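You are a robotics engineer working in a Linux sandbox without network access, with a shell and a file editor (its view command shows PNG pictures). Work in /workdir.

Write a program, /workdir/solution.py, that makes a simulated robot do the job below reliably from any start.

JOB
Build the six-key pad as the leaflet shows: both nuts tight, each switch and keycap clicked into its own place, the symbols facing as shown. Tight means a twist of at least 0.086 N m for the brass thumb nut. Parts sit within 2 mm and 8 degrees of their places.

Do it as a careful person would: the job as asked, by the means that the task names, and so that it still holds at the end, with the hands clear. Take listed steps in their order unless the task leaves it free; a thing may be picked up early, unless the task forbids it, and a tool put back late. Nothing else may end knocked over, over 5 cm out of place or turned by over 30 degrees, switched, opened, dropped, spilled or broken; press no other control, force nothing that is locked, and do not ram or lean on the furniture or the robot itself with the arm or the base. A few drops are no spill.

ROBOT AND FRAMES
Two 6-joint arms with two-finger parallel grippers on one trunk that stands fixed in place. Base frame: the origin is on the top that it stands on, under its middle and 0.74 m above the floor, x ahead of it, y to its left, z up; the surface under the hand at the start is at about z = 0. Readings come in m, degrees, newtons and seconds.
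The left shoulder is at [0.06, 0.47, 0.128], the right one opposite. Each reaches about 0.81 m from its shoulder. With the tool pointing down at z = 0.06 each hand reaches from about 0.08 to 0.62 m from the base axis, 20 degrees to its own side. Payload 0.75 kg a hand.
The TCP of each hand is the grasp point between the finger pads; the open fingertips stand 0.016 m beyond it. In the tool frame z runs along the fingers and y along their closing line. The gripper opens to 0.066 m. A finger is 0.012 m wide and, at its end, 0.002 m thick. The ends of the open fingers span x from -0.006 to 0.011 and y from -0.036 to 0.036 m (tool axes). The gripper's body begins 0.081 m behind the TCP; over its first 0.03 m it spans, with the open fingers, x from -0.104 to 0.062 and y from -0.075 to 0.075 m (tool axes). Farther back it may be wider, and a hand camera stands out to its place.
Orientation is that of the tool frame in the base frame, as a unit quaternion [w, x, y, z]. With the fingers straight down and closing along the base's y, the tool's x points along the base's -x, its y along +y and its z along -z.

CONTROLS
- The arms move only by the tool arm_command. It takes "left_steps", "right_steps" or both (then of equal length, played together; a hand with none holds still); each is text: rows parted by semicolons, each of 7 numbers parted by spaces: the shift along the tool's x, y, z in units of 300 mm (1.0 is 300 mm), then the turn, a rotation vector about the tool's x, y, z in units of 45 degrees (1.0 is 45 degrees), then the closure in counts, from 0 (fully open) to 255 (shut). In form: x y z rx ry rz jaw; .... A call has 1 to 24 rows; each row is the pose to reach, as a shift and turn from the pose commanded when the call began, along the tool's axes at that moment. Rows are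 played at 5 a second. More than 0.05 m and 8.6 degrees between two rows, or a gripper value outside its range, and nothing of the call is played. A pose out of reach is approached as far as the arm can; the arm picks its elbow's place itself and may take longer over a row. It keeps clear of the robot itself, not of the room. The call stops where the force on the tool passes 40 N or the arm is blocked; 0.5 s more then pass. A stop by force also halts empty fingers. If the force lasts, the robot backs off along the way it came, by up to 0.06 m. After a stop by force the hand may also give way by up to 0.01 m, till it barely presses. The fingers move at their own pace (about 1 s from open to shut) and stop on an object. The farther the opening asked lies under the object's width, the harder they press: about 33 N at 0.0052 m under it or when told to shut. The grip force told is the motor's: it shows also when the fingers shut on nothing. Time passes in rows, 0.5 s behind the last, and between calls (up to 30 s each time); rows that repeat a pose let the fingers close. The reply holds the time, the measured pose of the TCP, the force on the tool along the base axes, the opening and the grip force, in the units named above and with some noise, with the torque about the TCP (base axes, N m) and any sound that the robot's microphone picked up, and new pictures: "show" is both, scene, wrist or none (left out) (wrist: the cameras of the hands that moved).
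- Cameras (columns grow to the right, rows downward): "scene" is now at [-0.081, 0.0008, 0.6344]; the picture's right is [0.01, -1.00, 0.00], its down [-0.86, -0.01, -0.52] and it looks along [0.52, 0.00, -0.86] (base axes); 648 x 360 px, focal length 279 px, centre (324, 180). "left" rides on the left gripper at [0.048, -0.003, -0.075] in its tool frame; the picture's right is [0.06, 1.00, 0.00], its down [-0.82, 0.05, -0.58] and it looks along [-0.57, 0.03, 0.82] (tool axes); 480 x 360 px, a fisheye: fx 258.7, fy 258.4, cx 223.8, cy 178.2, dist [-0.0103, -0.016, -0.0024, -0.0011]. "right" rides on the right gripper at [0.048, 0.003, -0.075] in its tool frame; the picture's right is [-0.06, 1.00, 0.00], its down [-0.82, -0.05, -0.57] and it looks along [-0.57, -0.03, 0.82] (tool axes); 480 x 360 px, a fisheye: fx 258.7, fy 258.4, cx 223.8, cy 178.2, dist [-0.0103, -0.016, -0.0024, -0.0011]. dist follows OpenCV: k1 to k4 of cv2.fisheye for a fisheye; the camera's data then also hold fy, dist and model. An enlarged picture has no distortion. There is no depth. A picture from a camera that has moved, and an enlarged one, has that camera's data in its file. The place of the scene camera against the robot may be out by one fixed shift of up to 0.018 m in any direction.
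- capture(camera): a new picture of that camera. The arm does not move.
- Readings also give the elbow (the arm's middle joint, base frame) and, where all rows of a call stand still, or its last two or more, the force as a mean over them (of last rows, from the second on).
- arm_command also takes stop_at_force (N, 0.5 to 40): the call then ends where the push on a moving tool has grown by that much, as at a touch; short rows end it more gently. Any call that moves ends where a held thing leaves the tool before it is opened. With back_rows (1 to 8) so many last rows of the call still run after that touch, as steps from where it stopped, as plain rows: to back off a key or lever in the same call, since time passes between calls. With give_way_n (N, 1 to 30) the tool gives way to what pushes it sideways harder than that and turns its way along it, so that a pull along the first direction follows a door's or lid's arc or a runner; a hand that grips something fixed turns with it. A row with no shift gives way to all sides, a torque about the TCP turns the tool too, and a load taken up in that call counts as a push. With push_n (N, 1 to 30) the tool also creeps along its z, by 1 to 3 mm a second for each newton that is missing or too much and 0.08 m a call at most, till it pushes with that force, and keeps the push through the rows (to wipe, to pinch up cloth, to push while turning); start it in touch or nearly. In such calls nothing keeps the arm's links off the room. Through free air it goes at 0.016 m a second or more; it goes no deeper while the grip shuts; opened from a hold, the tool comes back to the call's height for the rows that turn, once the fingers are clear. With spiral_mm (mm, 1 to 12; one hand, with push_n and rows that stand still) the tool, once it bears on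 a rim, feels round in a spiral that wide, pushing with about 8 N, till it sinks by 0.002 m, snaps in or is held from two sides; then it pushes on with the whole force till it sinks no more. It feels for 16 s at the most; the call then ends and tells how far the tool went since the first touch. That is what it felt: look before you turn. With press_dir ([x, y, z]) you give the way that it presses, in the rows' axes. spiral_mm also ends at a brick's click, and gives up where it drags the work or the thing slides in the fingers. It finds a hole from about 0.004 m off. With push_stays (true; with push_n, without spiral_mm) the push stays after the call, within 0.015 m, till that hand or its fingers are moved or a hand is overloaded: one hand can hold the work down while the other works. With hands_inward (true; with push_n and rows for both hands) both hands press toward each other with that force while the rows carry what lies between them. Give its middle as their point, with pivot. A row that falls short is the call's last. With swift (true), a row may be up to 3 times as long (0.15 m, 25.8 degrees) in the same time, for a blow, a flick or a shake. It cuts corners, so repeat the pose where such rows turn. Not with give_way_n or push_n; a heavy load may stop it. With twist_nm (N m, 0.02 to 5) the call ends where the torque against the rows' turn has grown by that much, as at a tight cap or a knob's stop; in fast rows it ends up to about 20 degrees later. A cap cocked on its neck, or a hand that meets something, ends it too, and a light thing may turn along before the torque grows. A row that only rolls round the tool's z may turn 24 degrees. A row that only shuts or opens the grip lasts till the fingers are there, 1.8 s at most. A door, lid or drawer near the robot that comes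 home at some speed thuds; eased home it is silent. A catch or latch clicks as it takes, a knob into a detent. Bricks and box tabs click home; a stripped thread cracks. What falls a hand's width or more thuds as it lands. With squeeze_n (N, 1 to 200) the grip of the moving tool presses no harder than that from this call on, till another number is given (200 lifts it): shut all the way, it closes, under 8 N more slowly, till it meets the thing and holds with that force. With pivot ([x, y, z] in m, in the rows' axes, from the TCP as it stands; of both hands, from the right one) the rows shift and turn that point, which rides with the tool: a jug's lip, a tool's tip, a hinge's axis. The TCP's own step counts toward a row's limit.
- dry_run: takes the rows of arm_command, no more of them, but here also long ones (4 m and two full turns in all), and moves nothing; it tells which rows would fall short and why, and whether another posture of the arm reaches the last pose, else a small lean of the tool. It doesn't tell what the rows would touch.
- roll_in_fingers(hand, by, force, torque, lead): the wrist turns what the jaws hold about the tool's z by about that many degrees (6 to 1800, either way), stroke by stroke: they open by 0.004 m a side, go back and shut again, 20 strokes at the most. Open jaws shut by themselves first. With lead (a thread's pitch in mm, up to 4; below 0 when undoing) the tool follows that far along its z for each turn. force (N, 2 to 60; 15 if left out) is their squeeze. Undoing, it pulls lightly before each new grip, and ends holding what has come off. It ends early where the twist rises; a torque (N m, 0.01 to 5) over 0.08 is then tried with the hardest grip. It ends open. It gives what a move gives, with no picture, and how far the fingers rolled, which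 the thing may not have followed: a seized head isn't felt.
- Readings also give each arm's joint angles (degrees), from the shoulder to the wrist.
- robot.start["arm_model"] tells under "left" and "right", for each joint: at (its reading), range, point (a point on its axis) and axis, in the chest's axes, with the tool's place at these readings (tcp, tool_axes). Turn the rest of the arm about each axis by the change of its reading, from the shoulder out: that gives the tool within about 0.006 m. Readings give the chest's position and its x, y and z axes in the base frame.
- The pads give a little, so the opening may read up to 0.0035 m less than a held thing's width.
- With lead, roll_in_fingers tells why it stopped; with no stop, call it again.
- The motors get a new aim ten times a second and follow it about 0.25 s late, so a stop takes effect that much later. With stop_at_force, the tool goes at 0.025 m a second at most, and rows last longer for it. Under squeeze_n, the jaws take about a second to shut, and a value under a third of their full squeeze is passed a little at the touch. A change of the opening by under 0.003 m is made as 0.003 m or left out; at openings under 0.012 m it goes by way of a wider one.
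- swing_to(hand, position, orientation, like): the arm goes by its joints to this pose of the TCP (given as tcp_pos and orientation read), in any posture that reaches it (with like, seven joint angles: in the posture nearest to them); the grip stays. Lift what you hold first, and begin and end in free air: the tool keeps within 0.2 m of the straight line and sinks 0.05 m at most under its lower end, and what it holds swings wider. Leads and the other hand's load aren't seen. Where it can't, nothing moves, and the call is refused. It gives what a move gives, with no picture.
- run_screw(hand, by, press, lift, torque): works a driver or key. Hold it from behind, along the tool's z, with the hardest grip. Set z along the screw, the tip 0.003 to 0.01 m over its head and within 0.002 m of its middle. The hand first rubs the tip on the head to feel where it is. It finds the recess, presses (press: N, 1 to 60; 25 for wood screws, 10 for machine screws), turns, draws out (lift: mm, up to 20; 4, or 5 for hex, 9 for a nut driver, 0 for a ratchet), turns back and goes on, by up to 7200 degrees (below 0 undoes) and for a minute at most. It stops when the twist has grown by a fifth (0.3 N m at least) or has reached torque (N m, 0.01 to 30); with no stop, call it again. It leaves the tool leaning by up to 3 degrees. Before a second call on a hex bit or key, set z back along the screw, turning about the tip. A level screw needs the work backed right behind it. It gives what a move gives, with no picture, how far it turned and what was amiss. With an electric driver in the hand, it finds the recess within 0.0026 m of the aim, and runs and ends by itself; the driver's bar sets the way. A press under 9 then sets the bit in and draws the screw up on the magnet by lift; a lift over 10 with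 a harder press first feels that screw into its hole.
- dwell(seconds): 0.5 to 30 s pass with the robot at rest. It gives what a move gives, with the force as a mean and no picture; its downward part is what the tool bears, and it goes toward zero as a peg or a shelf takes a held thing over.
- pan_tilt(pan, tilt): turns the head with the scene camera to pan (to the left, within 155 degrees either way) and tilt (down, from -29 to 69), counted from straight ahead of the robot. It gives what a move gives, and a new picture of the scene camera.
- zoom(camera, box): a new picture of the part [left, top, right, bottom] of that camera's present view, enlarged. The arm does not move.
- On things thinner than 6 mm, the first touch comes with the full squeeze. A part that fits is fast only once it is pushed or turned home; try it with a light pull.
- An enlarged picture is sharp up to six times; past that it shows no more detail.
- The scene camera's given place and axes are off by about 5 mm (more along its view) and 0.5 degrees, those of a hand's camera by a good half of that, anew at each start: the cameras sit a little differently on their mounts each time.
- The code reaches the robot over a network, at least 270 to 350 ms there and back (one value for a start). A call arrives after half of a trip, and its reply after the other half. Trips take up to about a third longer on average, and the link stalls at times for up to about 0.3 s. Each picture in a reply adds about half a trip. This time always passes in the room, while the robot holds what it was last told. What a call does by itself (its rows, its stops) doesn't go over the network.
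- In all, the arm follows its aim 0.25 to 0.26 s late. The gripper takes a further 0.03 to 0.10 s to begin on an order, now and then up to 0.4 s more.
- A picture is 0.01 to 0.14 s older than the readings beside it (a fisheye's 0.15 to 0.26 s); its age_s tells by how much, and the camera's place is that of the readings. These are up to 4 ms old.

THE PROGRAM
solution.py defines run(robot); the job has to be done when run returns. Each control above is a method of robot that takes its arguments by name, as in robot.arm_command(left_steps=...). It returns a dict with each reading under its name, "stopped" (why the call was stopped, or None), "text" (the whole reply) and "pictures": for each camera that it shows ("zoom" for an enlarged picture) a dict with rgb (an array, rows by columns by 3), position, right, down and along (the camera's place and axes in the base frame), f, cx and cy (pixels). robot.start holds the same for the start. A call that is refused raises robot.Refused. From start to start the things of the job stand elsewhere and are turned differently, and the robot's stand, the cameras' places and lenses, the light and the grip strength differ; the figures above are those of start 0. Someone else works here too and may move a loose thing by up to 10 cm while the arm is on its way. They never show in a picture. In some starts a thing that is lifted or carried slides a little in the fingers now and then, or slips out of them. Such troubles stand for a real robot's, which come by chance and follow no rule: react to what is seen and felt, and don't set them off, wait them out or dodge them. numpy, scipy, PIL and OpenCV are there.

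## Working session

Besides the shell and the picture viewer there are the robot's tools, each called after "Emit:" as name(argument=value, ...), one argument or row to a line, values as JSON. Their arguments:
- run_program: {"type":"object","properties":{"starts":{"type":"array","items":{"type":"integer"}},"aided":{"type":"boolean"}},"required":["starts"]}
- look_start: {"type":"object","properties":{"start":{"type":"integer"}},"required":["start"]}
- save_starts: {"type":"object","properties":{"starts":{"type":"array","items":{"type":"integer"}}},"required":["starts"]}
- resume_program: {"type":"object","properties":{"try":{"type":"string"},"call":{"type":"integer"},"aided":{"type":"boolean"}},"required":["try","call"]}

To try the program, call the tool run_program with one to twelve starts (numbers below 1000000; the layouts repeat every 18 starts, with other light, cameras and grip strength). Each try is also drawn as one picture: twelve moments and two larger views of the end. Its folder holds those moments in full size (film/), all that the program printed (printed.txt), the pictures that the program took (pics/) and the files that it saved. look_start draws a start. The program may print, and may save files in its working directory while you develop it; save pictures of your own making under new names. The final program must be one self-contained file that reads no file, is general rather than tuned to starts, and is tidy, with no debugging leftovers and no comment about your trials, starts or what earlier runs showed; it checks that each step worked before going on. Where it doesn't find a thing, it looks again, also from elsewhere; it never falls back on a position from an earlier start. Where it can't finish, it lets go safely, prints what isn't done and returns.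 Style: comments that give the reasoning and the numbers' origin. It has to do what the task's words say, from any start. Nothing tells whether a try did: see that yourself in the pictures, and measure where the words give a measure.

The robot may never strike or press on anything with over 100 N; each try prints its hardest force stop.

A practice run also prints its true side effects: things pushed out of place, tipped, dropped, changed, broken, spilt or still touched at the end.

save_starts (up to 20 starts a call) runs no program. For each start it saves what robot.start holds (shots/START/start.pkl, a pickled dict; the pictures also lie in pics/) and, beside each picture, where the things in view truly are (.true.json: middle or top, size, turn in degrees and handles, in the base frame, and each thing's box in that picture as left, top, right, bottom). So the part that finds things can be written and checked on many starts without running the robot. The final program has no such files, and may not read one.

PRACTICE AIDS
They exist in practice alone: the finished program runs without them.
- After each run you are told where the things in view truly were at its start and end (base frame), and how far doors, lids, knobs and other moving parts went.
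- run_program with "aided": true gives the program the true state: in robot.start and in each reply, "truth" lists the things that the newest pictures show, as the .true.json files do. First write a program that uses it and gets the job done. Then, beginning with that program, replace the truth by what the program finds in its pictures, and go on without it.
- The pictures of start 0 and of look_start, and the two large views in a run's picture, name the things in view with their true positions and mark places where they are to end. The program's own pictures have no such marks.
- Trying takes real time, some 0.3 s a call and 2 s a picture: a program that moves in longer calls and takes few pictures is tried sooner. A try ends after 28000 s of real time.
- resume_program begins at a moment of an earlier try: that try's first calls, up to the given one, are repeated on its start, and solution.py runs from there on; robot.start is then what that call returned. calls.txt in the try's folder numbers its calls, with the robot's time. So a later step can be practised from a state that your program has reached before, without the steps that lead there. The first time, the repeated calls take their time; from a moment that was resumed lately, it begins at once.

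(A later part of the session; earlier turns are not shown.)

```bash
cd /workdir; cat src/f_survey.py
```

```text
from e_things import *


# ---------------------------------------------------------------- finding things on the table

TABLE = (-0.08, 0.64), (-0.52, 0.52)    # the part of the table that the arms can reach (x, y)


def top_view(whole, tiles=(), grain=0.7 * MM):
    """Redraws pictures taken from one place as if that camera had looked straight down."""
    eye = whole.pose[:3, 3]
    xs, ys = (np.arange(high - grain / 2, low, -grain) for low, high in TABLE)
    ground = np.stack(np.broadcast_arrays(xs[:, None], ys, 0.0), -1).reshape(-1, 3)
    rgb = np.zeros((len(xs), len(ys), 3), np.float32)
    for picture in (whole, *tiles):
        pixels = picture.project(ground).astype(np.float32)
        seen = picture.inside(pixels, 2).reshape(rgb.shape[:2])
        layer = cv2.remap(picture.rgb, pixels.reshape(*seen.shape, 2), None, cv2.INTER_LINEAR,
                          borderMode=cv2.BORDER_REPLICATE)
        if picture is whole:
            rgb[:] = first = layer
            blind = ~seen
        elif seen.any():
            # Each enlarged picture has an exposure of its own.
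            rgb[seen] = layer[seen] * (first[seen].mean(0) / (layer[seen].mean(0) + 1e-3))
    view = Picture(dict(rgb=rgb.clip(0, 255).astype(np.uint8), position=eye, right=(0, -1, 0), down=(-1, 0, 0),
                        along=(0, 0, -1), f=eye[2] / grain, cx=(TABLE[1][1] - eye[1]) / grain,
                        cy=(TABLE[0][1] - eye[0]) / grain))
    view.blind = blind.astype(np.uint8)
    return view


def cover(view, things, margin=2):
    """Which pixels of a top view show one of the things or nothing, or lie within `margin` of those."""
    mask = view.blind.copy()
    for thing in things:
        for corners in thing.shape.hulls:
            points = apply(thing.pose, corners)
            points[:, 2] = points[:, 2].clip(None, view.pose[2, 3] - 0.03)
            cv2.fillConvexPoly(mask, cv2.convexHull(view.project(points).round().astype(np.int32)), 1)
    return cv2.dilate(mask, np.ones((2 * margin + 1,) * 2, np.uint8))


def table_colour(view, things):
    """The bare table's colour at each pixel: the median over 12 cm, large things left out."""
    rgb = view.rgb.copy()
    taken = cover(view, things, 6) > 0
    rgb[taken] = np.median(rgb[~taken][::17], axis=0)
    small = cv2.medianBlur(cv2.resize(rgb, None, fx=1 / 8, fy=1 / 8, interpolation=cv2.INTER_AREA), 21)
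    return cv2.resize(small, rgb.shape[1::-1]).astype(np.float32) + 1


def find_large(view, thing, shape, taken, prior, level=0.0, rolls=(0,), pitches=(0,)):
    """The best fit of a large thing anywhere in a top view, but on the things already `taken`."""
    middle = shift(*np.mean(TABLE, axis=1), level)
    grain = view.grain(middle[:3, 3])
    # With steps of 4 degrees, the ends of these things are off by 3 mm at the most.
    edges = EdgeMap(view, 3 * MM / grain, 0.45 / grain, cover(view, taken))
    found = [(*edges.slide(shape, middle @ turn("z", yaw) @ turn("x", roll)), roll)
             for yaw in range(0, 360 // thing.turns, 4) for roll in rolls[::2]]
    places = []
    for _, T, roll in sorted(found, key=lambda found: -found[0]):
        T = T @ turn("x", -roll)
        if len(places) < 4 and all(distance(T, other) > 0.02 or angle(T, other) > 15 for other in places):
            places.append(T)
    return max((search(view.around(T[:3, 3], shape.radius + 0.05), shape,
                       [swivel(T, yaw) @ turn("y", pitch) @ turn("x", roll)
                        for yaw in range(-6, 7, 2) for roll in rolls for pitch in pitches],
                       0.025, 1.2 * MM, prior) for T in places), key=lambda fit: fit.share)


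def find_stand(view, stand, room):
    """Boards hide most of a stand's edges, so it is found as a dark patch of its size."""
    shade = (view.smooth / table_colour(view, room.things())).mean(2)
    dark = np.clip(0.62 - shade, -0.15, 0.15) * (1 - cover(view, room.things())) * (1 - cover(view, [room.robot], 35))
    dark = cv2.resize(dark.astype(np.float32), None, fx=1 / 3, fy=1 / 3, interpolation=cv2.INTER_AREA)
    best = 0.0, None
    for yaw in range(0, 180, 3):
        patch = np.zeros((91, 91), np.float32)
        for extra, value in ((8, -1), (0, 1)):
            corners = apply(turn("z", yaw), rect(131 + extra, 54 + extra, 0) * MM)
            cv2.fillConvexPoly(patch, np.round(45 - corners[:, 1::-1] / 3 / view.grain((0, 0, 0))).astype(np.int32), value)
        _, merit, _, pixel = cv2.minMaxLoc(cv2.filter2D(dark, -1, patch, borderType=cv2.BORDER_CONSTANT))
        if merit > best[0]:
            best = merit, stand.lying(*view.on_level(np.multiply(pixel, 3) + 1, 4 * MM)[0, :2], yaw)
    if best[0] < 15:        # a quarter of a stand scores about 50
        return None
    T = best[1]
    return search(view.around(T[:3, 3], 0.12), stand.shape, [swivel(T, yaw) for yaw in range(-4, 5, 2)], 8 * MM, MM,
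                  resting(MM, 0.3), room.screen(T[:3, 3], 0.07)).pose


def changes(view, earlier, base):
    """How much each pixel differs from an earlier top view, from 0 to 1, allowing for the pad's slide."""
    now, then = (8 * np.sqrt(cv2.GaussianBlur(v.smooth, (0, 0), 1.5) + 8) for v in (view, earlier))
    then *= np.median((now / then)[::9, ::9], axis=(0, 1))
    if base.pose is not None:
        corners = (view.project(apply(T, rect(150, 60, PLATE_TOP)[:3] * MM)) for T in (earlier.poses[base], base.pose))
        slid = cv2.warpAffine(then, cv2.getAffineTransform(*map(np.float32, corners)), then.shape[1::-1])
        then = np.where(cover(view, [base], 15)[..., None] > 0, slid, then)
    change = ((now - then) ** 2).sum(2)
    return change / (change + 6.0 ** 2)     # the grain gives about 1, and a piece 10 to 50


def unexplained(view, room, changed):
    """The middles of patches of edges that are new or, failing an earlier view, unaccounted for; strongest first."""
    root = 8 * np.sqrt(view.smooth + 8)
    slope = ((cv2.Sobel(root, -1, 1, 0) ** 2 + cv2.Sobel(root, -1, 0, 1) ** 2) / 64).sum(2)
    edges = slope ** 2 / (slope ** 2 + 12.0 ** 2)
    found = [part for part in room.things() if part in room.parts and not part.mounted]
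    if changed is None:
        found += [part for part in room.things() if part.mounted and isinstance(part, Piece)]
        for thing in room.things(room.robot):
            for pixel in Outline(view, thing.shape, thing.pose, 2).pixels:
                cv2.circle(edges, pixel.round().astype(int).tolist(), 4, 0, -1)
    edges *= (1 - cover(view, [room.robot, room.leaflet, *found], 3)) * (1 if changed is None else changed)
    density = cv2.GaussianBlur(edges, (0, 0), 6.5 * MM / view.grain((0, 0, 0)))
    while True:
        _, peak, _, pixel = cv2.minMaxLoc(density)
        if peak < 0.05:
            return
        yield pixel
        cv2.circle(density, pixel, round(0.02 / view.grain((0, 0, 0))), 0, -1)


def pixels_of(view, points):
    """The rows and the columns at which points show."""
    return tuple(np.clip(view.project(points), 0, (view.width - 1, view.height - 1)).round().astype(int).T[::-1])


def colour_seen(view, table, piece, T):
    hidden = piece.blank.hides(piece.paint, apply(inverse(T), view.pose[:3, 3]))
    at = pixels_of(view, apply(T, piece.paint[~hidden | hidden.all()]))
    return np.median(100 * view.smooth[at] / table[at], axis=0)


def colour_misfit(seen, own):
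    """About 1 or less for a match, and over 1.5 for the nearest other colour. Shade spares the hue."""
    (light, chroma), (own_light, own_chroma) = ((c.mean(), c - c.mean()) for c in (seen + 1, own))
    vivid, own_vivid = np.linalg.norm(chroma) / light, np.linalg.norm(own_chroma) / own_light
    hue = np.arccos(np.clip(unit(chroma) @ unit(own_chroma), -1, 1)) / DEG * min(1, own_vivid / 0.3) ** 2
    return float(np.linalg.norm([hue / 12, (vivid - own_vivid) / (0.12 + 0.3 * own_vivid),
                                 np.log(light / own_light) / 0.25]))


def find_pieces(view, room, pieces, tumbled, changed):
    """Fits a nut, a switch and a cap to each patch, and shares the patches out by fit and colour.

    Pieces lie in their likeliest pose unless they may have `tumbled`; fallen onto something, they may lie anyhow.
    """
    table = table_colour(view, room.things())
    costs, poses, known = [], [], []
    for pixel in islice(unexplained(view, room, changed), len(pieces) + 10):
        ray = np.concatenate([view.on_level(pixel, z * MM) for z in range(40, -1, -1)])
        level = max(ray[room.clearance(ray) < 0, 2], default=0.0)
        point = view.on_level(pixel, level + 7 * MM)[0]
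        patch, screen, tried = view.around(point, 0.04), room.screen(point, 0.02), {}
        anyhow = tumbled and level > 4 * MM
        for piece in pieces:
            if type(piece) not in tried:
                tilts = piece.rests if tumbled else piece.rests[:1]
                guesses = [T for z in {0.0, level} for T in piece.guesses(point, z, tilts)]
                fit = search(patch, piece.blank, guesses, 12 * MM, 0.8 * MM, resting(MM, 1.5), screen)
                if anyhow and fit.share < 0.8:
                    guesses = piece.guesses(point, level - 3 * MM, range(0, 180, 20))
                    fit = max(fit, search(patch, piece.blank, guesses, 12 * MM, 0.8 * MM, near(4 * MM, 10), screen, 6),
                              key=lambda found: found.share)
                twice = any(kind is type(piece) and distance(T, fit.pose) < 5 * MM for kind, T in known)
                known.append((type(piece), fit.pose))
                tried[type(piece)] = fit.pose, colour_seen(view, table, piece, fit.pose), 4 * (1 - fit.share + twice)
        found = [tried[type(piece)] for piece in pieces]
        costs.append([cost + colour_misfit(colour, piece.colour) + sum(distance(T, bad) < 8 * MM for bad in piece.bad_leads)
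                      for piece, (T, colour, cost) in zip(pieces, found)])
        poses.append([T for T, _, _ in found])
    limit = 3.5 if changed is None else 6       # something new is worth a close look, however it fits
    costs = np.reshape(costs, (-1, len(pieces))).clip(None, limit)
    for i, k in zip(*linear_sum_assignment(costs)):
        if costs[i, k] < limit:
            piece, T = pieces[k], poses[i][k]
            piece.pose = search_closely(view.around(T[:3, 3], 0.03), piece.shape, piece.facings(T), 3 * MM, 0.7 * MM,
                                        resting(MM, 1.5), room.screen(T[:3, 3], 0.02), tries=4).pose


def find_again(view, room, thing):
    """The pose of a thing that a top view shows within a few millimetres of where it was, or None."""
    shape, own, reach, yaws = thing.shape, [], 5 * MM, (0,)
    if thing is room.base:
        # One key further along, the pad still fits fairly well, so the search has to reach the better place.
        shape, own, reach, yaws = room.pad(), [part for part in room.parts if part.mounted], 0.05, range(-8, 9, 2)
    point = thing.pose[:3, 3]
    patch = view.around(point, shape.radius + reach + 0.015)
    if min(patch.width, patch.height) < 20:
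        return None
    prior = near(3 * MM, 3) if thing in room.parts else resting(0.5 * MM, 0.2)
    fit = search(patch, shape, [swivel(thing.pose, yaw) for yaw in yaws], reach, MM, prior,
                 room.screen(point, shape.radius, thing, *own))
    if isinstance(thing, Piece):
        colour = colour_seen(view, table_colour(view, room.things()), thing, fit.pose)
        if colour_misfit(colour, thing.colour) > 2:
            return None
    if fit.share < 0.55:
        return None
    return fit.pose if thing in room.parts else flat(fit.pose)


def find_leaflet(view, room):
    guesses = [shift(0.48) @ turn("z", yaw) for yaw in range(-30, 31, 2)]
    room.leaflet.pose = search(view, room.leaflet.shape, guesses, 0.2, 3 * MM, resting(6 * MM, 0.5)).pose


def find_landmarks(view, room, head):
    """Finds the base and the tray, which tell the scene camera's height and tilt, and their sightings."""
    room.base.pose = room.tray.pose = None
    find_leaflet(view, room)
    sightings, stance = [], inverse(head.correction) @ view.pose
    for thing in (room.base, room.tray):
        fit = find_large(view, thing, thing.shape, room.things(), resting(10 * MM, 1))
        if fit.share > 0.55:
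            thing.pose = fit.pose
            sightings.append(Sighting(head, stance, thing, view, fit))
    if room.base.pose is None:
        raise Trouble("the scene camera shows no base")
    calibrate(sightings)
    view.pose = head.viewpoint(stance)
    find_leaflet(view, room)
    return sightings


def find_flat(view, room, thing, shape):
    """The pose of the base or the tray, wherever on the table a top view shows it, or None."""
    taken = [other for other in room.things() if not other.mounted and other not in room.parts[2:]]
    fit = find_large(view, thing, shape, taken, resting(MM, 0.3))
    return flat(fit.pose) if fit.share > 0.55 else None


def find_missing(view, room, tumbled=True, changed=None):
    """Looks all over a top view for the things that have no pose."""
    for thing, shape in ((room.base, room.pad()), (room.tray, room.tray.shape)):
        if thing.pose is None:
            thing.pose = find_flat(view, room, thing, shape)
    for board, level in product(room.parts[1::-1], (8, PLATE_TOP)):
        if board.pose is None and not board.mounted:
            # Half off its stand, a board leans by up to 35 degrees across and 8 along. Dropped, it may lie on the pad.
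            beneath = room.stands if level < DECK_Z else [room.base, room.parts[0], *room.stands]
            fit = find_large(view, board, board.shape, room.things(*beneath), resting(30 * MM, 15), level * MM,
                             (-30, -15, 0, 15, 30), (-6, 0, 6))
            printed = cover(view, [room.leaflet])[pixels_of(view, fit.pose[None, :3, 3])].any()
            board.pose = board.like(fit.pose, board.heading) if fit.share > 0.65 and not printed else None
    for stand in room.stands:
        if stand.pose is None:
            stand.pose = find_stand(view, stand, room)
    pieces = [piece for piece in room.parts[2:] if piece.pose is None and not piece.mounted]
    if pieces:
        find_pieces(view, room, pieces, tumbled, changed)


# ---------------------------------------------------------------- calibration

class Sighting:
    """A fit of a landmark (a thing that lies flat on the table) by a camera that stood at `stance`."""

    def __init__(self, camera, stance, landmark, picture, fit):
        self.camera, self.stance, self.landmark = camera, stance, landmark
        self.view = inverse(picture.pose) @ fit.pose
        self.root = 3 * np.linalg.cholesky(fit.information + np.eye(6)).T

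    def misfit(self, T):
        return self.root @ to_vector(inverse(self.camera.viewpoint(self.stance) @ self.view) @ T)


def calibrate(sightings):
    """Finds the errors of the cameras and arms, and the landmarks' places, that best fit all sightings.

    Returns each sighting's misfit in standard deviations.
    """
    cameras, marks = (list(dict.fromkeys(getattr(s, name) for s in sightings)) for name in ("camera", "landmark"))
    starts = [flat(mark.pose) for mark in marks]
    ends = np.cumsum([len(camera.ERRORS) for camera in cameras])

    def misfits(x):
        *errors, places = np.split(x, ends)
        for camera, sizes in zip(cameras, errors):
            camera.set_errors(sizes * camera.ERRORS)
        for mark, T, (dx, dy, yaw) in zip(marks, starts, places.reshape(-1, 3)):
            mark.pose = shift(dx * 0.1, dy * 0.1) @ swivel(T, yaw * 10)
        return np.array([s.misfit(s.landmark.pose) for s in sightings])

    x, weights = np.zeros(ends[-1] + 3 * len(marks)), np.ones((len(sightings), 1))
    for _ in range(6):
        now, unity = misfits(x), np.eye(len(x))
        J = np.stack([((misfits(x + step * 1e-5) - now) * weights).ravel() / 1e-5 for step in unity], 1)
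        x = x - np.linalg.solve(J.T @ J + unity, J.T @ (now * weights).ravel() + x)
        sizes = np.sqrt((misfits(x) ** 2).mean(1))
        weights = 1 / np.sqrt(1 + (sizes[:, None] / 2) ** 2)
    return sizes


class Head:
    """The scene camera. It is turned once and then stays, so that one correction holds for it."""

    ERRORS = np.r_[[10 * MM] * 3, [0.5 * DEG] * 3]

    def __init__(self, robot):
        self.robot, self.correction, self.centre = robot, np.eye(4), np.eye(4)

    def set_errors(self, x):
        self.correction = self.centre @ from_vector(x) @ inverse(self.centre)

    def viewpoint(self, given):
        return self.correction @ given

    def view(self):
        """A top view of the table, from enlarged pictures that each hold about 0.45 by 0.25 m."""
        whole = Picture(self.robot.capture(camera="scene")["pictures"]["scene"])
        self.centre = shift(*whole.pose[:3, 3])
        size, tile = np.array([whole.width, whole.height]), np.array([176, 98])
        pixels = whole.project([(x, y, 0) for x in (-0.05, 0.56) for y in (-0.48, 0.48)])
        low, high = pixels.min(0).clip(0, size), pixels.max(0).clip(0, size)
        us, vs = (np.linspace(a, b - t, int(np.ceil((b - a) / (t - 4)))) for a, b, t in zip(low, high, tile))
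        tiles = [Picture(self.robot.zoom(camera="scene", box=[u, v, u + tile[0], v + tile[1]])["pictures"]["zoom"])
                 for v in vs for u in us]
        for picture in (whole, *tiles):
            picture.pose = self.viewpoint(picture.pose)
        return top_view(whole, tiles)
```

```bash
cd /workdir; cat src/g_hand.py
```

```text
from f_survey import *


# ---------------------------------------------------------------- one hand: moving, gripping, looking

FULL_GAP = 66.0                         # mm, at a closure of 0 counts
TIPS = shift(3.4 * MM, 0, 15.8 * MM)    # the fingers' ends, from the TCP
WRIST = 0.215                           # from the fingers' ends back to the wrist's middle
FINGER, GRIPPER = finger_body(), gripper_body()


class Hand:
    """An arm with its gripper and camera.

    The readings come from the motors and are off by millimetres and degrees, so two chains
    are kept: `told` is what the robot believes, `chain` is calibrated with the camera. Poses
    outside this class are the calibrated ones.
    """

    # How large each error tends to be: joint zeros (degrees), the arm's stand, the fingers.
    ERRORS = np.r_[0.8, 0.7, 0.7, 2.3, 1.0, 3.0, [2.5 * MM] * 3, [0.5 * DEG] * 3,
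                   0.5 * MM, 0.5 * MM, 1.2 * MM, [0.3 * DEG] * 3]

    def __init__(self, robot, side, room):
        self.robot, self.side, self.room = robot, side, room
        self.told, self.chain = Chain(robot.start, side), Chain(robot.start, side)
        self.shoulder = self.told.points[1]
        self.sense = np.sign(self.told.axes[5] @ self.told.home[:3, 2])     # of the last joint, to drive a nut down
        self.lens = Picture(robot.start["pictures"][side])
        self.camera = inverse(self.told.home @ TIPS) @ self.lens.pose
        self.chain.flange = TIPS
        self.opening = FULL_GAP
        self.held, self.grasp = None, None      # the part in the fingers, and its pose in the tool's frame
        self.note(robot.start)
        self.order, self.adrift = reading(robot.start, side), True

    def set_errors(self, x):
        self.chain.offsets = x[:6]
        self.chain.mount = shift(*self.shoulder) @ from_vector(x[6:12]) @ shift(*-self.shoulder)
        self.chain.flange = TIPS @ from_vector(x[12:])

    def viewpoint(self, q):
        return self.chain.tool(q) @ self.camera

    @property
    def pose(self):
        return self.chain.tool(self.q)

    @property
    def spin(self):
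        return self.q[5] * self.sense

    def note(self, reply):
        # The joints read to 0.04 degrees and the TCP to 0.1 mm, so the latter refines the former.
        angles = np.array(reply[self.side + "_joint angles"])[JOINTS]
        T, J = self.told.jacobian(angles)
        miss = reply[self.side + "_tcp_pos"] - T[:3, 3]
        self.q = angles + J[:3].T @ np.linalg.solve(J[:3] @ J[:3].T + (0.1 * MM / 0.04) ** 2 * np.eye(3), miss)
        self.gap, self.push = reply[self.side + "_finger_gap"] / MM, reply[self.side + "_wrist_force"][2]
        self.moved = True
        return self.listen(reply)

    def listen(self, reply):
        heard = "".join(line for line in reply["text"].splitlines() if line.startswith("heard"))
        if isinstance(self.held, (Switch, Cap)) and ("snap" in heard or "click" in heard):
            self.held.fast = True
        return reply

    # ---- what is within reach, and what is in the way

    def stretch(self, goal):
        return float(np.linalg.norm(apply(goal, (0, 0, -WRIST)) - self.shoulder))

    def headroom(self, q):
        return float(np.minimum(q - self.told.limits[:, 0], self.told.limits[:, 1] - q).min())

    def joints(self, goal, spare=1.0):
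        """Joint angles for a pose, with the elbow up and the wrist bent down, or None.

        A plan keeps the whole `spare` from the arm's limits, since the pose will yet be corrected.
        """
        if self.stretch(goal) > 0.606 - 3 * MM * spare:     # the length of upper arm and forearm
            return None
        toward = apply(goal, (0, 0, -WRIST)) - self.shoulder
        q = np.array([self.told.axes[0, 2] * bearing(toward), 20.0, 55, 0, 100, 0])
        home, _, axes = self.chain.frames(q)
        q[5] = to_vector(goal @ inverse(home))[3:] @ axes[5] / DEG
        q = self.chain.solve(goal, q)
        if q is None:
            return None
        q = wrap(q)
        return q if min(self.headroom(q) / 3, q[2] / 12, q[4] / 15) > spare else None

    def allows(self, goal, gap):
        """Whether the robot would go to a pose, with 3 mm to spare: it gives the arm's foot and the mast a wide berth."""
        for foot, berth in ((self.shoulder, 0.22), (0, 0.11)):
            inward = (foot - goal[:3, 3]) * (1, 1, 0)
            if np.linalg.norm(inward) < berth:
                q = self.joints(shift(*unit(inward) * 3 * MM) @ goal)
                self.anchor()
                return q is not None and "short" not in self.robot.dry_run(**self.rows([self.told.tool(q)], gap))["text"]
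        return True

    def clearance(self, poses, gap, *but, load=None):
        """The least room that the gripper, and the points `load` in it, have at these poses.

        Places are less certain far from the fingertips, so the hull grows by 6 % of that distance.
        """
        finger = FINGER + (0, gap / 2 * MM, 0)
        points = np.r_[finger, finger * (1, -1, 1), GRIPPER, np.zeros((0, 3)) if load is None else load]
        radii = -0.06 * points[:, 2].clip(None, 0)
        points, radii = np.r_[points, [(0, 0, -z) for z in (0.15, 0.18, 0.21, 0.23)]], np.r_[radii, [0.05] * 4]
        placed = [apply(T, points) for T in poses]
        # The forearm runs from the wrist toward the elbow, roughly level.
        placed = [np.r_[p, p[-2] + np.outer((0.05, 0.1, 0.15, 0.2), unit((self.shoulder - p[-2]) * (1, 1, 0)))]
                  for p in placed]
        placed, radii = np.concatenate(placed), np.tile(np.r_[radii, [0.045] * 4], len(poses))
        return float((self.room.clearance(placed, *but, limit=0.09) - radii).min()), float((placed[:, 2] - radii).min())

    # ---- moving

    def anchor(self):
        """Rows count from the last order, which a stop leaves unknown: gives a known one again."""
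        if not self.adrift:
            return
        order = self.told.tool(self.q - self.told.slack(self.q)[0])
        x, y, z, w = Rotation.from_matrix(order[:3, :3]).as_quat()
        try:
            self.note(self.robot.swing_to(hand=self.side, position=order[:3, 3].tolist(), orientation=[w, x, y, z]))
        except self.robot.Refused:
            return
        self.order, self.adrift = order, False

    def rows(self, poses, gap):
        """The argument that orders these poses, as the robot counts them, at an opening of `gap` mm."""
        closure = round(255 * (1 - gap / FULL_GAP))
        steps = [to_vector(inverse(self.order) @ T) / ((0.3,) * 3 + (45 * DEG,) * 3) for T in poses]
        return {self.side + "_steps": ";".join(" ".join(f"{v:.6f}" for v in step) + f" {closure}" for step in steps)}

    def play(self, poses, may_stop=False, **options):
        reply = self.note(self.robot.arm_command(**self.rows(poses, self.opening), **options))
        self.order = poses[-1]
        if reply["stopped"] or "push_n" in options or "out of reach" in reply["text"]:
            self.order, self.adrift = reading(reply, self.side), True
        if reply["stopped"] and not may_stop:
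            raise Trouble(reply["stopped"])
        return reply["stopped"]

    def send(self, orders, **options):
        """Plays joint orders as rows, each within a row's limits of 0.05 m and 8.6 degrees."""
        goals, stopped = [self.told.tool(q) for q in orders], None
        while goals and not stopped:
            # A row's turn is told from the call's start, so a call keeps under half a turn.
            poses = [self.order]
            while goals and len(poses) <= 21:
                last = poses[-1]
                rows = int(max(distance(last, goals[0]) / 0.047, angle(last, goals[0]) / 8.3)) + 1
                poses.append(goals.pop(0) if rows == 1 else last @ from_vector(to_vector(inverse(last) @ goals[0]) / rows))
            stopped = self.play(poses[1:], **options)
        return stopped

    def follow(self, path, **options):
        """Leads the joints along a path, ordering ahead of it by their sag and friction."""
        orders, last, way = [], self.q, 0
        for q in path:
            sag, friction = self.told.slack(q)
            way, last = np.clip(way + (q - last) / 0.1, -1, 1), q      # friction sets in within 0.1 degrees
            orders.append(q - sag + friction * way)
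        return self.send(orders, **options)

    def line(self, goal, step):
        """The joint path of a straight move, `step` metres a row."""
        start = self.pose
        n = int(max(distance(start, goal) / step, angle(start, goal) / 6)) + 1
        twist, path = to_vector(inverse(start) @ goal), [self.q]
        for i in range(1, n + 1):
            q = self.chain.solve(start @ from_vector(twist * i / n), path[-1])
            if q is None or self.headroom(q) < 0:
                raise Trouble("a straight move leaves the arm's reach")
            path.append(q)
        return path[1:]

    def glide(self, goal, step=0.012, **options):
        return self.follow(self.line(goal, step), **options)

    def raised(self, q, height):
        """Joint angles with the fingertips lifted to a height, drawn inward where the reach asks for it."""
        T = self.chain.tool(q)
        if T[2, 3] >= height:
            return q
        inward = unit((self.shoulder - T[:3, 3]) * (1, 1, 0))
        for back in (0, 0.015, 0.04, -0.03):
            goal = shift(*inward * back + (0, 0, height - T[2, 3])) @ T
            lifted = self.chain.solve(goal, q) if self.stretch(goal) < 0.6 else None
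            if lifted is not None and self.headroom(lifted) > 1 and lifted[4] > 10:
                return lifted
        return q - (0, (height - T[2, 3]) / 0.4 / DEG, 0, 0, 0, 0)

    def routes(self, end):
        """Ways to the joint angles `end` as lists of corners, the shortest first."""
        if distance(self.pose, self.chain.tool(end)) < 0.05:
            yield [end]
        for height in (0.06, 0.085, 0.12):
            yield [self.raised(self.q, height), self.raised(end, height), end]
        # With the arm drawn in to 0.33 m, the gripper can turn clear of the mast and the leaflet.
        for height in (0.06, 0.1):
            start, stop = self.raised(self.q, height), self.raised(end, height)
            yield [start, np.array([start[0], -4, 92, 0, 92, start[5]]), np.array([stop[0], -4, 92, 0, 92, stop[5]]), stop, end]

    def travel(self, goal, margin=0.012):
        """Goes to a pose by the first way that keeps `margin` from all things, or the roomiest."""
        end = self.joints(goal, spare=0.2)
        if end is None:
            raise Trouble("a pose is out of reach")
        load = None if self.held is None else apply(self.grasp, self.held.shape.samples(6 * MM))
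        gap = max(self.gap, self.opening)

        def room(path):
            return min(self.clearance([self.chain.tool(q) for q in path], gap, self.held, load=load))

        enough, best = min(margin, room([self.q]), room([end])) - MM, (-1.0, None)
        for corners in self.routes(end):
            path, fine = [], []
            for a, b in zip([self.q] + corners, corners):
                span = distance(self.chain.tool(a), self.chain.tool(b)) / 0.035
                n = int(max(span, angle(self.chain.tool(a), self.chain.tool(b)) / 8, np.abs(b - a).max() / 7)) + 1
                # The arm is two rows late, so a corner is held that long.
                path += list(np.linspace(a, b, n + 1)[1:]) + [b] * 2 * bool(np.abs(b - a).max() > 0.5)
                fine += list(np.linspace(a, b, 2 * n + 1)[1:])
            best = max(best, (room(fine), path), key=lambda way: way[0])
            if best[0] >= enough:
                break
        if best[0] < min(enough, 2 * MM) - MM:
            raise Trouble("there is no free way")
        self.anchor()
        self.follow(best[1])

    def lift(self, metres):
        self.follow(np.linspace(self.q, self.raised(self.q, self.pose[2, 3] + metres), 5)[1:])

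    def park(self):
        """Beside the work, where the arm hides nothing from the scene camera."""
        goal = shift(0.3, 0.96 * self.shoulder[1], 0.19) @ DOWN
        if distance(self.pose, goal) > 0.03:
            self.travel(goal)
        self.adrift = True      # a stop of the other arm may change this one's order, too

    def settle(self, goal, across, upright, points=Piece.marks, tries=8):
        """Corrects the pose till the given points of the tool are within these distances of their places.

        The joints stick and slip by some 0.2 degrees, so each try lands anew, about 0.6 mm off.
        The fewer tries are left, the less choosy it pays to be.
        """
        for tried, ease in enumerate(np.linspace(1, 1.5, tries) ** 2):
            self.anchor()
            self.rest()
            miss = (apply(goal, points) - apply(self.pose, points)) / ease
            if np.linalg.norm(miss[:, :2], axis=1).max() < across and abs(miss[:, 2].mean()) < upright:
                return
            self.glide(goal)
            # Friction does not account for a miss that stays this large.
            self.adrift |= tried == 2 and distance(self.pose, goal) > 2 * MM

    def press(self, goal, *newtons, **options):
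        """Bears straight down at `goal` with each force for a row.

        The soft joints are springs: each is ordered ahead by what its share of the force bends it.
        An order that simply lies deeper would also shove sideways, by half as much.
        """
        q = self.chain.solve(goal, self.q)
        if q is None:
            raise Trouble("a pose is out of reach")
        sag, friction = self.told.slack(q)
        levers = -self.chain.jacobian(q)[1][2] / DEG * (0, 1, 1, 0, 0, 0)
        return self.send([q - sag + (friction * np.sign(levers) + GIVE * levers * force) * (force > 0)
                          for force in newtons], **options)

    def hold(self, rows=1, **options):
        """Repeats the last order, as while the fingers move."""
        return self.play([self.order] * rows, **options)

    def roll(self, degrees, step=23.0, **options):
        """Turns the wrist's last joint alone, so that the rest of the arm stays put."""
        n = int(abs(degrees) / step) + 1
        for rows in np.array_split(np.arange(n), max((n - 1) // 24, abs(degrees) // 170) + 1):
            stopped = self.play([self.order @ turn("z", degrees / n * (i + 1)) for i in range(len(rows))], **options)
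            if stopped:
                return stopped
        return None

    def open(self, gap):
        self.opening, self.held = min(gap, FULL_GAP), None
        self.hold(may_stop=True)

    def grip(self, newtons):
        self.opening = 0.0
        self.hold(squeeze_n=newtons)

    # ---- looking

    def rest(self):
        """Lets the arm come to a stand: it creeps on for a moment after a move."""
        if self.moved:
            self.note(self.robot.dwell(seconds=0.5))
        self.moved = False

    def look(self, points, margin):
        """An enlarged picture of the points and `margin` around them (sharp up to six times: 80 pixels)."""
        self.rest()
        viewpoint = self.viewpoint(self.q)
        seen = apply(inverse(viewpoint), points)
        pixels, size = self.lens.pixels(seen), np.array([self.lens.width, self.lens.height])
        low, high = pixels.min(0).clip(0, size), pixels.max(0).clip(0, size)
        half = np.clip((high - low).max() / 2 + margin * self.lens.focal[0] / np.linalg.norm(seen.mean(0)), 40, 150)
        middle = np.clip((low + high) / 2, half + 1, size - half - 1)
        reply = self.listen(self.robot.zoom(camera=self.side, box=np.r_[middle - half, middle + half].tolist()))
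        picture = Picture(reply["pictures"]["zoom"])
        picture.pose = viewpoint
        return picture

    def screen(self, point, radius, *but):
        """What may hide something within `radius` of a point: the fingers, their load and other things."""
        screen = self.room.screen(point, radius, self.held, *but).add(finger_screen(self.gap), self.pose, edges=False)
        if self.held is not None and self.held not in but:
            screen.add(self.held.shape, self.pose @ self.grasp, edges=False)
        return screen

    def find_fingers(self):
        """The camera sits about 3 mm off its given place; the fingers' outline shows where."""
        guesses = [shift(*self.camera[:3, 2] * depth * MM) for depth in range(-8, 9, 2)]
        for gap in (FULL_GAP, 45, 25):
            self.open(gap)
            fingers = finger_shape(self.gap)
            picture = self.look(apply(self.pose, fingers.edges[:, :3]), 0.02)
            picture.pose = self.camera
            fit = search(picture, fingers, guesses, 10 * MM, 0.6 * MM, lambda _, T: near(3 * MM, 0.3)(np.eye(4), T))
            if fit.share > 0.75:
                self.camera = inverse(fit.pose) @ self.camera
                return
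        raise Trouble(f"the {self.side} camera does not show the fingers")
```

```bash
cd /workdir; cat src/h_plan.py src/i_sight.py
```

```text
from g_hand import *


# ---------------------------------------------------------------- choosing grasps and places

BACK = 0.03             # the hand comes in along its fingers from this far
UPRIGHT = 45            # a part that tilts less than this can be taken as it is to be seated
LEAN = (-42, 30)        # so far the hand can lean at the table, with its camera or its bracket low


class Grasp:
    """A way for a hand to hold a part: the tool's pose in the part's frame, and widths in mm."""

    def __init__(self, hand, purpose, tool, width, opening, cost):
        self.hand, self.purpose, self.tool = hand, purpose, tool
        self.width, self.opening, self.cost = width, opening, cost


def next_rest(part, tilted):
    """The pose, one step nearer to upright, to lay a piece down in."""
    return max((rest for rest in part.rests if rest < tilted - 20), default=0.0)


def board_holds(board, T):
    for (x, y, yaw, width), (i, z), lean in product(board.places, enumerate(board.depths), (0, 12, -12, 24, -24)):
        place = shift(x * MM, y * MM) @ turn("z", yaw)
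        # Where a board leans across the jaws, the hand goes along with only two thirds of that.
        slope = np.arcsin((T @ place)[2, 1]) / DEG
        for roll, flip in product((0,) if abs(slope) < 10 else (0, -slope / 3), (0, 180)):
            depth = z + 2 * abs(np.sin(lean * DEG)) - width / 2 * abs(np.tan(roll * DEG))
            yield ((x / 35) ** 2 + (y / 20) ** 2 + (lean / 12) ** 2 + i * i * 0.7 + abs(roll) / 4, width,
                   place @ shift(z=depth * MM) @ turn("x", roll) @ turn("y", lean) @ turn("z", flip) @ DOWN)


def seat_holds(piece, facing):
    """The fingers lie along the piece's axis."""
    # A nut sits on the axis of the wrist's roll, and the others in the middle of the pads.
    aside, leans = (-TIPS[0, 3], (0,)) if isinstance(piece, Nut) else (0, (0, 10, -10, 20, -20))
    for lean in leans:
        tips = shift(aside, 0, piece.tips + 5 * MM * abs(np.sin(lean * DEG)))
        yield (lean / 8) ** 2, piece.width, facing @ tips @ turn("y", lean) @ DOWN


def roll_holds(piece, level, tilted):
    """The fingers lean toward the piece's top, so that leaning the other way stands it up."""
    for lean in np.copysign((42, 37, 32), tilted):
        after = np.clip(lean - tilted + np.copysign(next_rest(piece, abs(tilted)), tilted), *LEAN)
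        yield ((lean + after - sum(LEAN)) / 12) ** 2, piece.width, level @ turn("y", lean) @ DOWN @ shift(z=2 * MM)


def move_holds(piece, level, tilted, slope):
    """The fingers come from above, with level jaws, however the piece slopes across them."""
    # Close by the robot the hand can hardly turn, and may have to take a piece by its corners.
    askews = (0,) if isinstance(piece, Nut) else (0, 15, -15, 28, -28, 40, -40)
    for lean in (0, 12, -12, 24, -24, 36, -36):
        for askew, (cost, depth) in product(askews, ((0, 2), (4, -1), (9, -3.5))):
            yield (cost + (lean / 20) ** 2 + abs(askew) / 2.5 + abs(slope) / 8,
                   piece.width * (1 + min(abs(askew) + abs(slope), 35) / 75),
                   level @ turn("x", -slope) @ turn("z", askew) @ turn("y", lean) @ DOWN @ shift(z=depth * MM))
        if isinstance(piece, Switch) and 80 < abs(tilted) < 120 and abs(slope) < 20:
            # Close by a wall, it can still be had between its stem and its pin, 18.7 mm apart.
            yield (6 + (lean / 20) ** 2, 18.7,
                   shift(z=0.9 * MM) @ level @ turn("z", 90) @ turn("y", lean) @ DOWN @ shift(z=4.5 * MM))


def piece_holds(piece, T, purpose):
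    """Ways to "seat" a piece, to "roll" it over or just to "move" it, by each pair of its sides."""
    round_ = isinstance(piece, Nut)
    first = bearing(T[2, :2]) if round_ and tilt(T) > UPRIGHT else 0
    for yaw in first + np.arange(0, 360, 30 if round_ and abs(T[2, 2]) > 0.7 else 90):
        facing = turn("z", yaw)
        up = (T @ facing)[2, :3]
        tilted, slope = np.arctan2(-up[0], up[2]) / DEG, np.arcsin(np.clip(up[1], -1, 1)) / DEG
        level = facing @ shift(*piece.middle) @ turn("y", -tilted)
        if purpose == "move" and abs(slope) < 46:
            yield from move_holds(piece, level, tilted, slope)
        elif abs(slope) < 20:
            yield from seat_holds(piece, facing) if purpose == "seat" else roll_holds(piece, level, tilted)


def holds(part, T, purpose):
    """Ways to hold a part at pose T, the simplest first: a cost, the width and the tool's pose in its frame."""
    found = board_holds(part, T) if isinstance(part, Board) else piece_holds(part, T, purpose)
    return sorted(found, key=lambda hold: hold[0])


def strain(hand, goal, gap, part, way=None):
    """How awkward a tool pose is: about 0 for an easy one, and infinite where it can't be had.

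    The hand comes along its fingers, or straight down by `way` metres.
    """
    before = goal @ shift(z=-BACK) if way is None else shift(z=way) @ goal
    if max(hand.stretch(goal), hand.stretch(before)) > 0.602:
        return np.inf
    room, height = hand.clearance([goal, pose(goal[:3, :3], (goal[:3, 3] + before[:3, 3]) / 2), before], gap, part)
    if room < 0.4 * MM or height < -0.3 * MM:
        return np.inf
    q = hand.joints(goal)
    if q is None or hand.joints(before) is None:
        return np.inf
    excess = np.array([(hand.stretch(goal) - 0.53) / 0.028, (40 - q[4]) / 10, abs(q[3]) / 70, abs(q[5]) / 250,
                       (10 - hand.headroom(q)) / 4, (4 * MM - room) / (1.8 * MM), (0.6 * MM - height) / MM])
    return float((excess.clip(0) ** 2).sum())


def release_height(part, tool, width):
    """Fingertips that reach far under a board have to let it go higher up on the studs."""
    if not isinstance(part, Board):
        return 0.0
    return max(0.0, (part.depths[0] - 1) * MM - apply(tool, rect(11, width, 0) * MM)[:, 2].min())


def choose_seat(hand, part, tool, width):
    """The strain at the least awkward of a part's like-looking seats, and that seat in the pad's frame."""
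    best, height = (np.inf, None), release_height(part, tool, width)
    if height > part.landing:
        return best
    for yaw in np.linspace(0, 360, 1 if isinstance(part, Board) else min(part.turns, 12), endpoint=False):
        seat = part.seat @ turn("z", yaw)
        # On switches and caps the jaws close across the row, where there is room.
        if isinstance(part, (Board, Nut)) or abs((seat @ tool)[1, 1]) > 0.7:
            cost = strain(hand, shift(z=height) @ hand.room.base.pose @ seat @ tool, width + 8, part, part.entry + 0.012)
            best = min(best, (cost, seat), key=lambda found: found[0])
    return best


def best_grasp(hands, part, T, purpose, limit=np.inf):
    """The least costly grasp of a part at pose T, or None."""
    low = apply(T, part.shape.corners)[:, 2].min()
    if low < 1.5 * MM:      # it lies on the table, whatever the cameras make of its height
        T = shift(z=-low) @ T
    best = None
    for cost, width, tool in holds(part, T, purpose):
        cost += 5 * sum(distance(T @ tool, bad) < 5 * MM and angle(T @ tool, bad) < 8 for bad in part.bad_grasps)
        for hand in hands:
            for spare in (12, 8, 5):        # mm by which the jaws open wider than the part
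                total = cost + (12 - spare) / 5
                if total >= limit:
                    break
                total += strain(hand, T @ tool, width + spare, part)
                if total < limit and purpose == "seat":
                    total += choose_seat(hand, part, tool, width)[0]
                if total < limit:
                    if not hand.allows(T @ tool, width + spare):
                        break
                    best, limit = Grasp(hand, purpose, tool, width, width + spare, total), total
    return best


def seating_costs(hands, part):
    """For each hand, the least that seating a part costs it, however well the part lies."""
    return {hand: min(cost + choose_seat(hand, part, tool, width)[0]
                      for cost, width, tool in holds(part, np.eye(4), "seat")[:24]) for hand in hands}


def next_grasp(hands, part, T, limit=np.inf):
    """The grasp that takes a part at pose T a step on toward its seat, or None."""
    return best_grasp(hands, part, T, "seat" if tilt(T) < UPRIGHT else "roll", limit)


def choose_grasp(hands, part):
    """Takes a part a step on if that is easy enough, and else moves it to a better place first."""
    least = min(seating_costs(hands, part).values())
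    if least == np.inf:
        raise Trouble("neither hand can reach its seat")
    onward = next_grasp(hands, part, part.pose)
    if onward is not None and part.by_seat(hands[0].room.base.pose):
        return onward
    # What it is worth to save a move, in units of strain; a thin board is hard to get up again.
    worth = (10 if isinstance(part, Board) else 4) + least * (tilt(part.pose) < UPRIGHT)
    limit = np.inf if onward is None else onward.cost - worth
    return best_grasp(hands, part, part.pose, "move", limit) or onward


def free_spots(hand, taker, part):
    """Bare places on the table that both hands reach, the best first."""
    xs, ys = np.meshgrid(np.arange(0.06, 0.47, 0.01), np.arange(-0.3, 0.301, 0.01))
    points = np.c_[xs.ravel(), ys.ravel(), np.full(xs.size, 2 * MM)]
    room = hand.room.clearance(points, part, limit=0.06)
    costs = ((0.06 - room) / 0.02) ** 2 + np.linalg.norm(points - hand.pose[:3, 3], axis=1) / 0.25
    for arm in (hand, taker):
        reach = np.linalg.norm(points - arm.shoulder, axis=1)
        costs += ((reach - 0.53).clip(0) / 0.028) ** 2 + ((0.36 - reach).clip(0) / 0.05) ** 2
    costs[room < 0.02] = np.inf
    while costs.min() < 30:
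        best = points[costs.argmin()]
        yield best
        costs[np.linalg.norm(points - best, axis=1) < 0.025] = np.inf


def laying(hand, rest):
    """The pose in which to let the held part go on the table, so that it lies tilted by `rest`."""
    part, tool = hand.held, inverse(hand.grasp)
    # Of the sides that it can lie on, the one that leaves the hand most nearly upright and the jaws level.
    first = -bearing(tool[:2, 1]) if isinstance(part, Nut) else 0
    R = min((turn("y", rest) @ turn("z", first + yaw) @ tool for yaw in range(0, 360, 90)),
            key=lambda R: R[2, 2] + abs(R[2, 1]))
    # Where the hand cannot lean far enough, the part tips the rest of the way by itself.
    lean = bearing((-R[2, 2], R[2, 0]))
    R = R @ turn("y", np.clip(lean, *LEAN) - lean)
    # Fingertips that reach under the part touch the table first.
    points = np.r_[apply(R @ hand.grasp, part.shape.corners), apply(R, rect(11, hand.gap + 14, 0) * MM)]
    return shift(z=-points[:, 2].min()) @ R @ hand.grasp


def choose_spot(hands, hand, rest):
    """A pose on the table for the part in the hand, from which the next step is easy."""
    part, tool, laid = hand.held, inverse(hand.grasp), laying(hand, rest)
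    seating = seating_costs(hands, part)
    taker = min(hands, key=lambda other: seating[other] - (other is hand))
    best, limit, outline = None, np.inf, part.shape.samples(8 * MM)
    for tried, spot in enumerate(islice(free_spots(hand, taker, part), 40)):
        for yaw in range(0, 360, 15 if isinstance(part, Board) else 30):
            T = shift(*spot[:2]) @ turn("z", yaw) @ laid
            room = hand.room.clearance(apply(T, outline), part).min()
            cost = tried * 0.2 + (max(0, 0.014 - room) / 0.005) ** 2 if room > 4 * MM else np.inf
            if cost < limit:
                cost += strain(hand, T @ tool, hand.gap + 10, part, 0.02)
            if cost < limit:
                onward = next_grasp([taker], part, part.settled(T), min(limit - cost, 15 + seating[taker]))
                cost += 50 if onward is None else onward.cost
            if cost < limit:
                best, limit = T, cost
        if limit < tried * 0.5 + 1 + seating[taker] * (rest < UPRIGHT):
            break
    if best is None:
        raise Trouble("there is no place to put it down")
    return best
from h_plan import *


# ---------------------------------------------------------------- looking closely with a hand's camera

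# Shares of a model's edges that a picture confirms: right fits have 0.7 to 1, wrong ones up to 0.5.
GOOD, FAIR = 0.68, 0.52


def vantages(hand, point, turns, aims, margin):
    """For each turn of the hand (yaw, pitch, roll), a free pose from which its camera sees a point.

    Each aim is a distance, and how far ahead of the fingers' direction the point lies (as a sine).
    """
    for yaw, pitch, roll in turns:
        R = turn("z", bearing(point - hand.shoulder) + yaw) @ DOWN @ turn("y", pitch) @ turn("x", roll)
        for span, ahead in aims:
            goal = shift(*point - apply(R, hand.camera[:3, 3] + span * unit(np.array([-ahead, 0, 0.9])))) @ R
            if hand.joints(goal) is not None and min(hand.clearance([goal], FULL_GAP)) > margin:
                yield goal
                break


def sight_landmark(hand, sightings):
    """Looks at the bare base from all round, and calibrates the arm by what it sees."""
    base, own = hand.room.base, 0
    turns = ((0, 0, 0), (-45, 10, -15), (-100, -10, 15), (-150, 0, 0), (0, -15, 0), (45, -15, 15), (100, 10, -15),
             (150, 0, 10), (20, 20, 0), (-20, 20, 20))
    aims = ((0.18, 0.42), (0.22, 0.42), (0.26, 0.3), (0.26, 0.6), (0.3, 0.8))
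    for goal in vantages(hand, apply(base.pose, (0, 0, DECK_Z * MM)), turns, aims, 0.025):
        hand.travel(goal, 0.025)
        picture = hand.look(apply(base.pose, base.shape.corners), 0.03 if own < 3 else 0.015)
        # At first the hand may be off by 12 degrees and some centimetres.
        yaws, heights, reach = (range(-12, 13, 3), (-0.015, 0, 0.015), 0.04) if own < 3 else ((-3, 0, 3), (0,), 0.015)
        guesses = [shift(z=z) @ swivel(base.pose, yaw) for yaw in yaws for z in heights]
        fit = search_closely(picture, base.shape, guesses, reach, 2.5 * MM, near(0.03, 10),
                             hand.screen(base.pose[:3, 3], 0.1, base), 5)
        if fit.share > FAIR:
            own += 1
            sightings.append(Sighting(hand, hand.q, base, picture, fit))
            calibrate(sightings)
        if own == 8:
            break
    if own < 2:
        raise Trouble(f"the {hand.side} camera does not find the base")


def fair(fit):
    return fit.share > FAIR


def best_fit(picture, shape, stages, screen, passes=fair, good=GOOD):
    """Searches in stages, each of guesses, reach and prior, till a fit is good. None if none `passes`."""
    best = None
    for guesses, reach, prior in stages:
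        fit = search_closely(picture, shape, guesses, reach, max(0.45 * MM, shape.radius / 80), prior, screen,
                             min(3 + len(guesses) // 8, 16))
        if (best is None or fit.share > min(best.share + 0.08, good)) and fit.count > 25 and passes(fit):
            best = fit
            if fit.share > good:
                break
    return best


def symbol_match(picture, cap, T, screen):
    """How well the shades on a cap's top follow its symbol: over 0.9 for the right facing, else under 0.65.

    A top that does not show scores between those.
    """
    points, eye = apply(T, cap.face), picture.pose[:3, 3]
    seen = picture.inside(picture.project(points)) & ~screen.hides(points, eye)
    if seen.mean() < 0.6 or unit(eye - points[0]) @ T[:3, 2] < 0.2:
        return 0.75
    shade, ink = picture.smooth[pixels_of(picture, points[seen])].mean(1), cap.ink[seen]
    return abs(unit(shade - shade.mean()) @ unit(ink - ink.mean()))


def find_part(picture, part, known, stages, screen, passes=fair):
    """A part's pose, or None. Where no symbol tells how it is turned, it is taken to be about as `known`."""
    fit = best_fit(picture, part.shape, [([facing for T in guesses for facing in part.facings(T)], reach, prior)
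                                         for guesses, reach, prior in stages], screen, passes)
    if fit is None:
        return None
    facings = sorted((part.like(T, known) for T in part.facings(fit.pose)), key=partial(angle, known))
    return max(facings, key=lambda T: max(0.75, symbol_match(picture, part, T, screen))) if facings[1:] else facings[0]


def believable(hand, picture, part, screen, fit):
    """Edges can also catch on other things. So a fit has to stand free of those, and show the right hue and symbol."""
    T = fit.pose
    if not fair(fit) or apply(T, part.shape.corners)[:, 2].min() < -4 * MM:
        return False
    if isinstance(part, Board):
        return True
    if isinstance(part, Cap) and max(symbol_match(picture, part, facing, screen) for facing in part.facings(T)) < 0.45:
        return False
    # The camera's first picture is mostly of the grey table; the exposure differs from picture to picture.
    colour = colour_seen(picture, np.broadcast_to(np.median(hand.lens.smooth, (0, 1)), picture.rgb.shape), part, T) + 1
    return (colour_misfit(colour * part.colour.mean() / colour.mean(), part.colour) < 3
            and hand.room.clearance(apply(T, [part.middle]), part)[0] > -2.5 * MM)


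def seat_guesses(part, pad):
    return [shift(z=z) @ pad @ part.seat for z in np.linspace(0, part.entry, 3)]


def loose_stages(part, pad, reach):
    """Where to search for a part: as it was last seen, then on each of its sides, then at any tilt."""
    T = part.pose
    if isinstance(part, Board):
        return [([shift(z=z * MM) @ swivel(T, yaw) @ turn("x", roll) for z in (-4, 0, 4) for yaw in yaws for roll in rolls],
                 reach, near(5 * MM, 5)) for yaws, rolls in (((-2, 0, 2), (0,)), (range(-8, 9, 2), (-12, 0, 12)))]
    middle, level = apply(T, part.middle), max(0.0, apply(T, part.shape.corners)[:, 2].min())
    # The scene camera cannot tell how high up on the pad a piece has landed; often it is at its seat.
    levels = level + np.array([0] if level < 4 * MM else [0, 7, -7]) * MM
    stages = [([swivel(T, yaw) for yaw in (-7, 0, 7)], reach, resting(1.5 * MM, 2)),
              ([guess for z in levels for guess in part.guesses(middle, z, part.rests)], reach + 4 * MM, resting(2 * MM, 3)),
              (part.guesses(middle, level, range(0, 180, 15)), reach + 4 * MM, near(6 * MM, 15))]
    if pad is not None and distance(T, pad @ part.seat) < 0.025:
        stages.insert(1, (seat_guesses(part, pad), 5 * MM, near(4 * MM, 8)))
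    return stages


def sight_loose(hand, part, reach):
    """Finds a part that lies within `reach` of where it was, though maybe on another side."""
    T = part.pose
    picture = hand.look(apply(T, part.shape.corners), reach + 2 * MM)
    screen = hand.screen(T[:3, 3], part.shape.radius, part)
    found = find_part(picture, part, T, loose_stages(part, hand.room.base.pose, reach), screen,
                      partial(believable, hand, picture, part, screen))
    if found is None:
        if isinstance(part, Piece):
            part.pose = None
            part.bad_leads.append(T)
        raise Trouble("it is not where it was last seen")
    part.pose = found


def sight_held(hand):
    """Finds how the held part sits in the fingers: it can slide, tip about the closing line, or square up."""
    part, T = hand.held, hand.pose @ hand.grasp
    picture = hand.look(apply(T, part.shape.corners), 6 * MM)
    step = 3 if isinstance(part, Board) else 6

    def tipped(axis, steps):
        return [hand.pose @ shift(z=-2 * MM) @ turn(axis, step * i) @ shift(z=2 * MM) @ hand.grasp
                for i in range(-steps, steps + 1)]

    stages = [(tipped("y", 1), 3 * MM, near(3 * MM, 8)), ([T], 0.3 * MM, near(3 * MM, 8)),
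              (tipped("y", 12) + tipped("x", 7) + tipped("z", 7), 8 * MM, near(5 * MM, 12))]
    # In the gripper's shade a dark part's edges are faint; but the jaws tell that it is there.
    found = find_part(picture, part, T, stages, hand.screen(T[:3, 3], part.shape.radius, part), lambda fit: fit.share > 0.42)
    if found is None:
        raise Trouble("it does not show between the fingers")
    part.pose, hand.grasp = found, inverse(hand.pose) @ found


def pad_screen(hand):
    room = hand.room
    return hand.screen(room.base.pose[:3, 3], 0.12, room.base, *(part for part in room.parts if part.mounted))


def sight_pad(hand, part):
    """The pad's pose as it shows around a part's seat; the base slides at a touch."""
    room, plated = hand.room, hand.room.parts[1].mounted
    seat = room.base.pose @ part.seat
    picture = hand.look(apply(seat, part.shape.corners), 35 * MM)
    # All keys look alike from close by, so the search stops short of half their pitch.
    stages = [([swivel(seat, yaw) @ inverse(part.seat) for yaw in yaws], reach * MM, resting(MM, 0.3))
              for yaws, reach in (((0,), 3), (range(-12, 13, 3), 7))]
    fit = best_fit(picture, room.pad(base=not plated), stages, pad_screen(hand), good=0.8 if plated else GOOD)
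    if fit is None:
        raise Trouble("the pad does not show around its seat")
    if plated and isinstance(part, Nut):        # its stud belongs to the base
        play = near(np.array([0.6, 0.6, 0.05]) * MM, (0.03, 0.03, 0.4))
        fit = refine(picture, room.pad(keys=False), fit.pose, partial(play, fit.pose), (6, 4, 3, 2), pad_screen(hand))
    room.base.pose = flat(fit.pose)
    return fit.pose


def sight_layers(hand):
    """The move that would bring the plate's holes over those of the circuit board under it."""
    (board, plate), rings = hand.room.parts[:2], rings_shape(KEY_X)
    under = sight_pad(hand, plate) @ board.seat
    picture = hand.look(apply(under, rings.edges[:, :3]), 6 * MM)
    play = near(np.array([3, 3, 0.02]) * MM, (0.02, 0.02, 1))
    fit = best_fit(picture, rings, [([swivel(under, yaw) for yaw in (-0.6, 0, 0.6)], 3.5 * MM, play)],
                   hand.screen(under[:3, 3], 0.06, hand.room.base, board))
    if fit is None:
        raise Trouble("the circuit board does not show through the plate")
    return fit.pose @ inverse(under)


def sight_both(hand):
    """Finds the held part and the pad from one place, so that the camera's errors cancel."""
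    sight_held(hand)
    return sight_pad(hand, hand.held)


def sight_seated(hand, part):
    """Finds a part on or just over its seat, and returns the pad's pose as seen from the same place."""
    part.mounted, part.pose = False, hand.room.base.pose @ part.seat
    pad = sight_pad(hand, part)
    guesses = seat_guesses(part, pad)
    picture = hand.look(apply(guesses[1], part.shape.corners), 8 * MM)
    found = find_part(picture, part, guesses[0], [(guesses[:1], 2 * MM, near(2 * MM, 3)), (guesses, 5 * MM, near(4 * MM, 8))],
                      hand.screen(part.pose[:3, 3], part.shape.radius, part))
    if found is None:
        raise Trouble("it does not show at its seat")
    part.pose = found
    return pad
```

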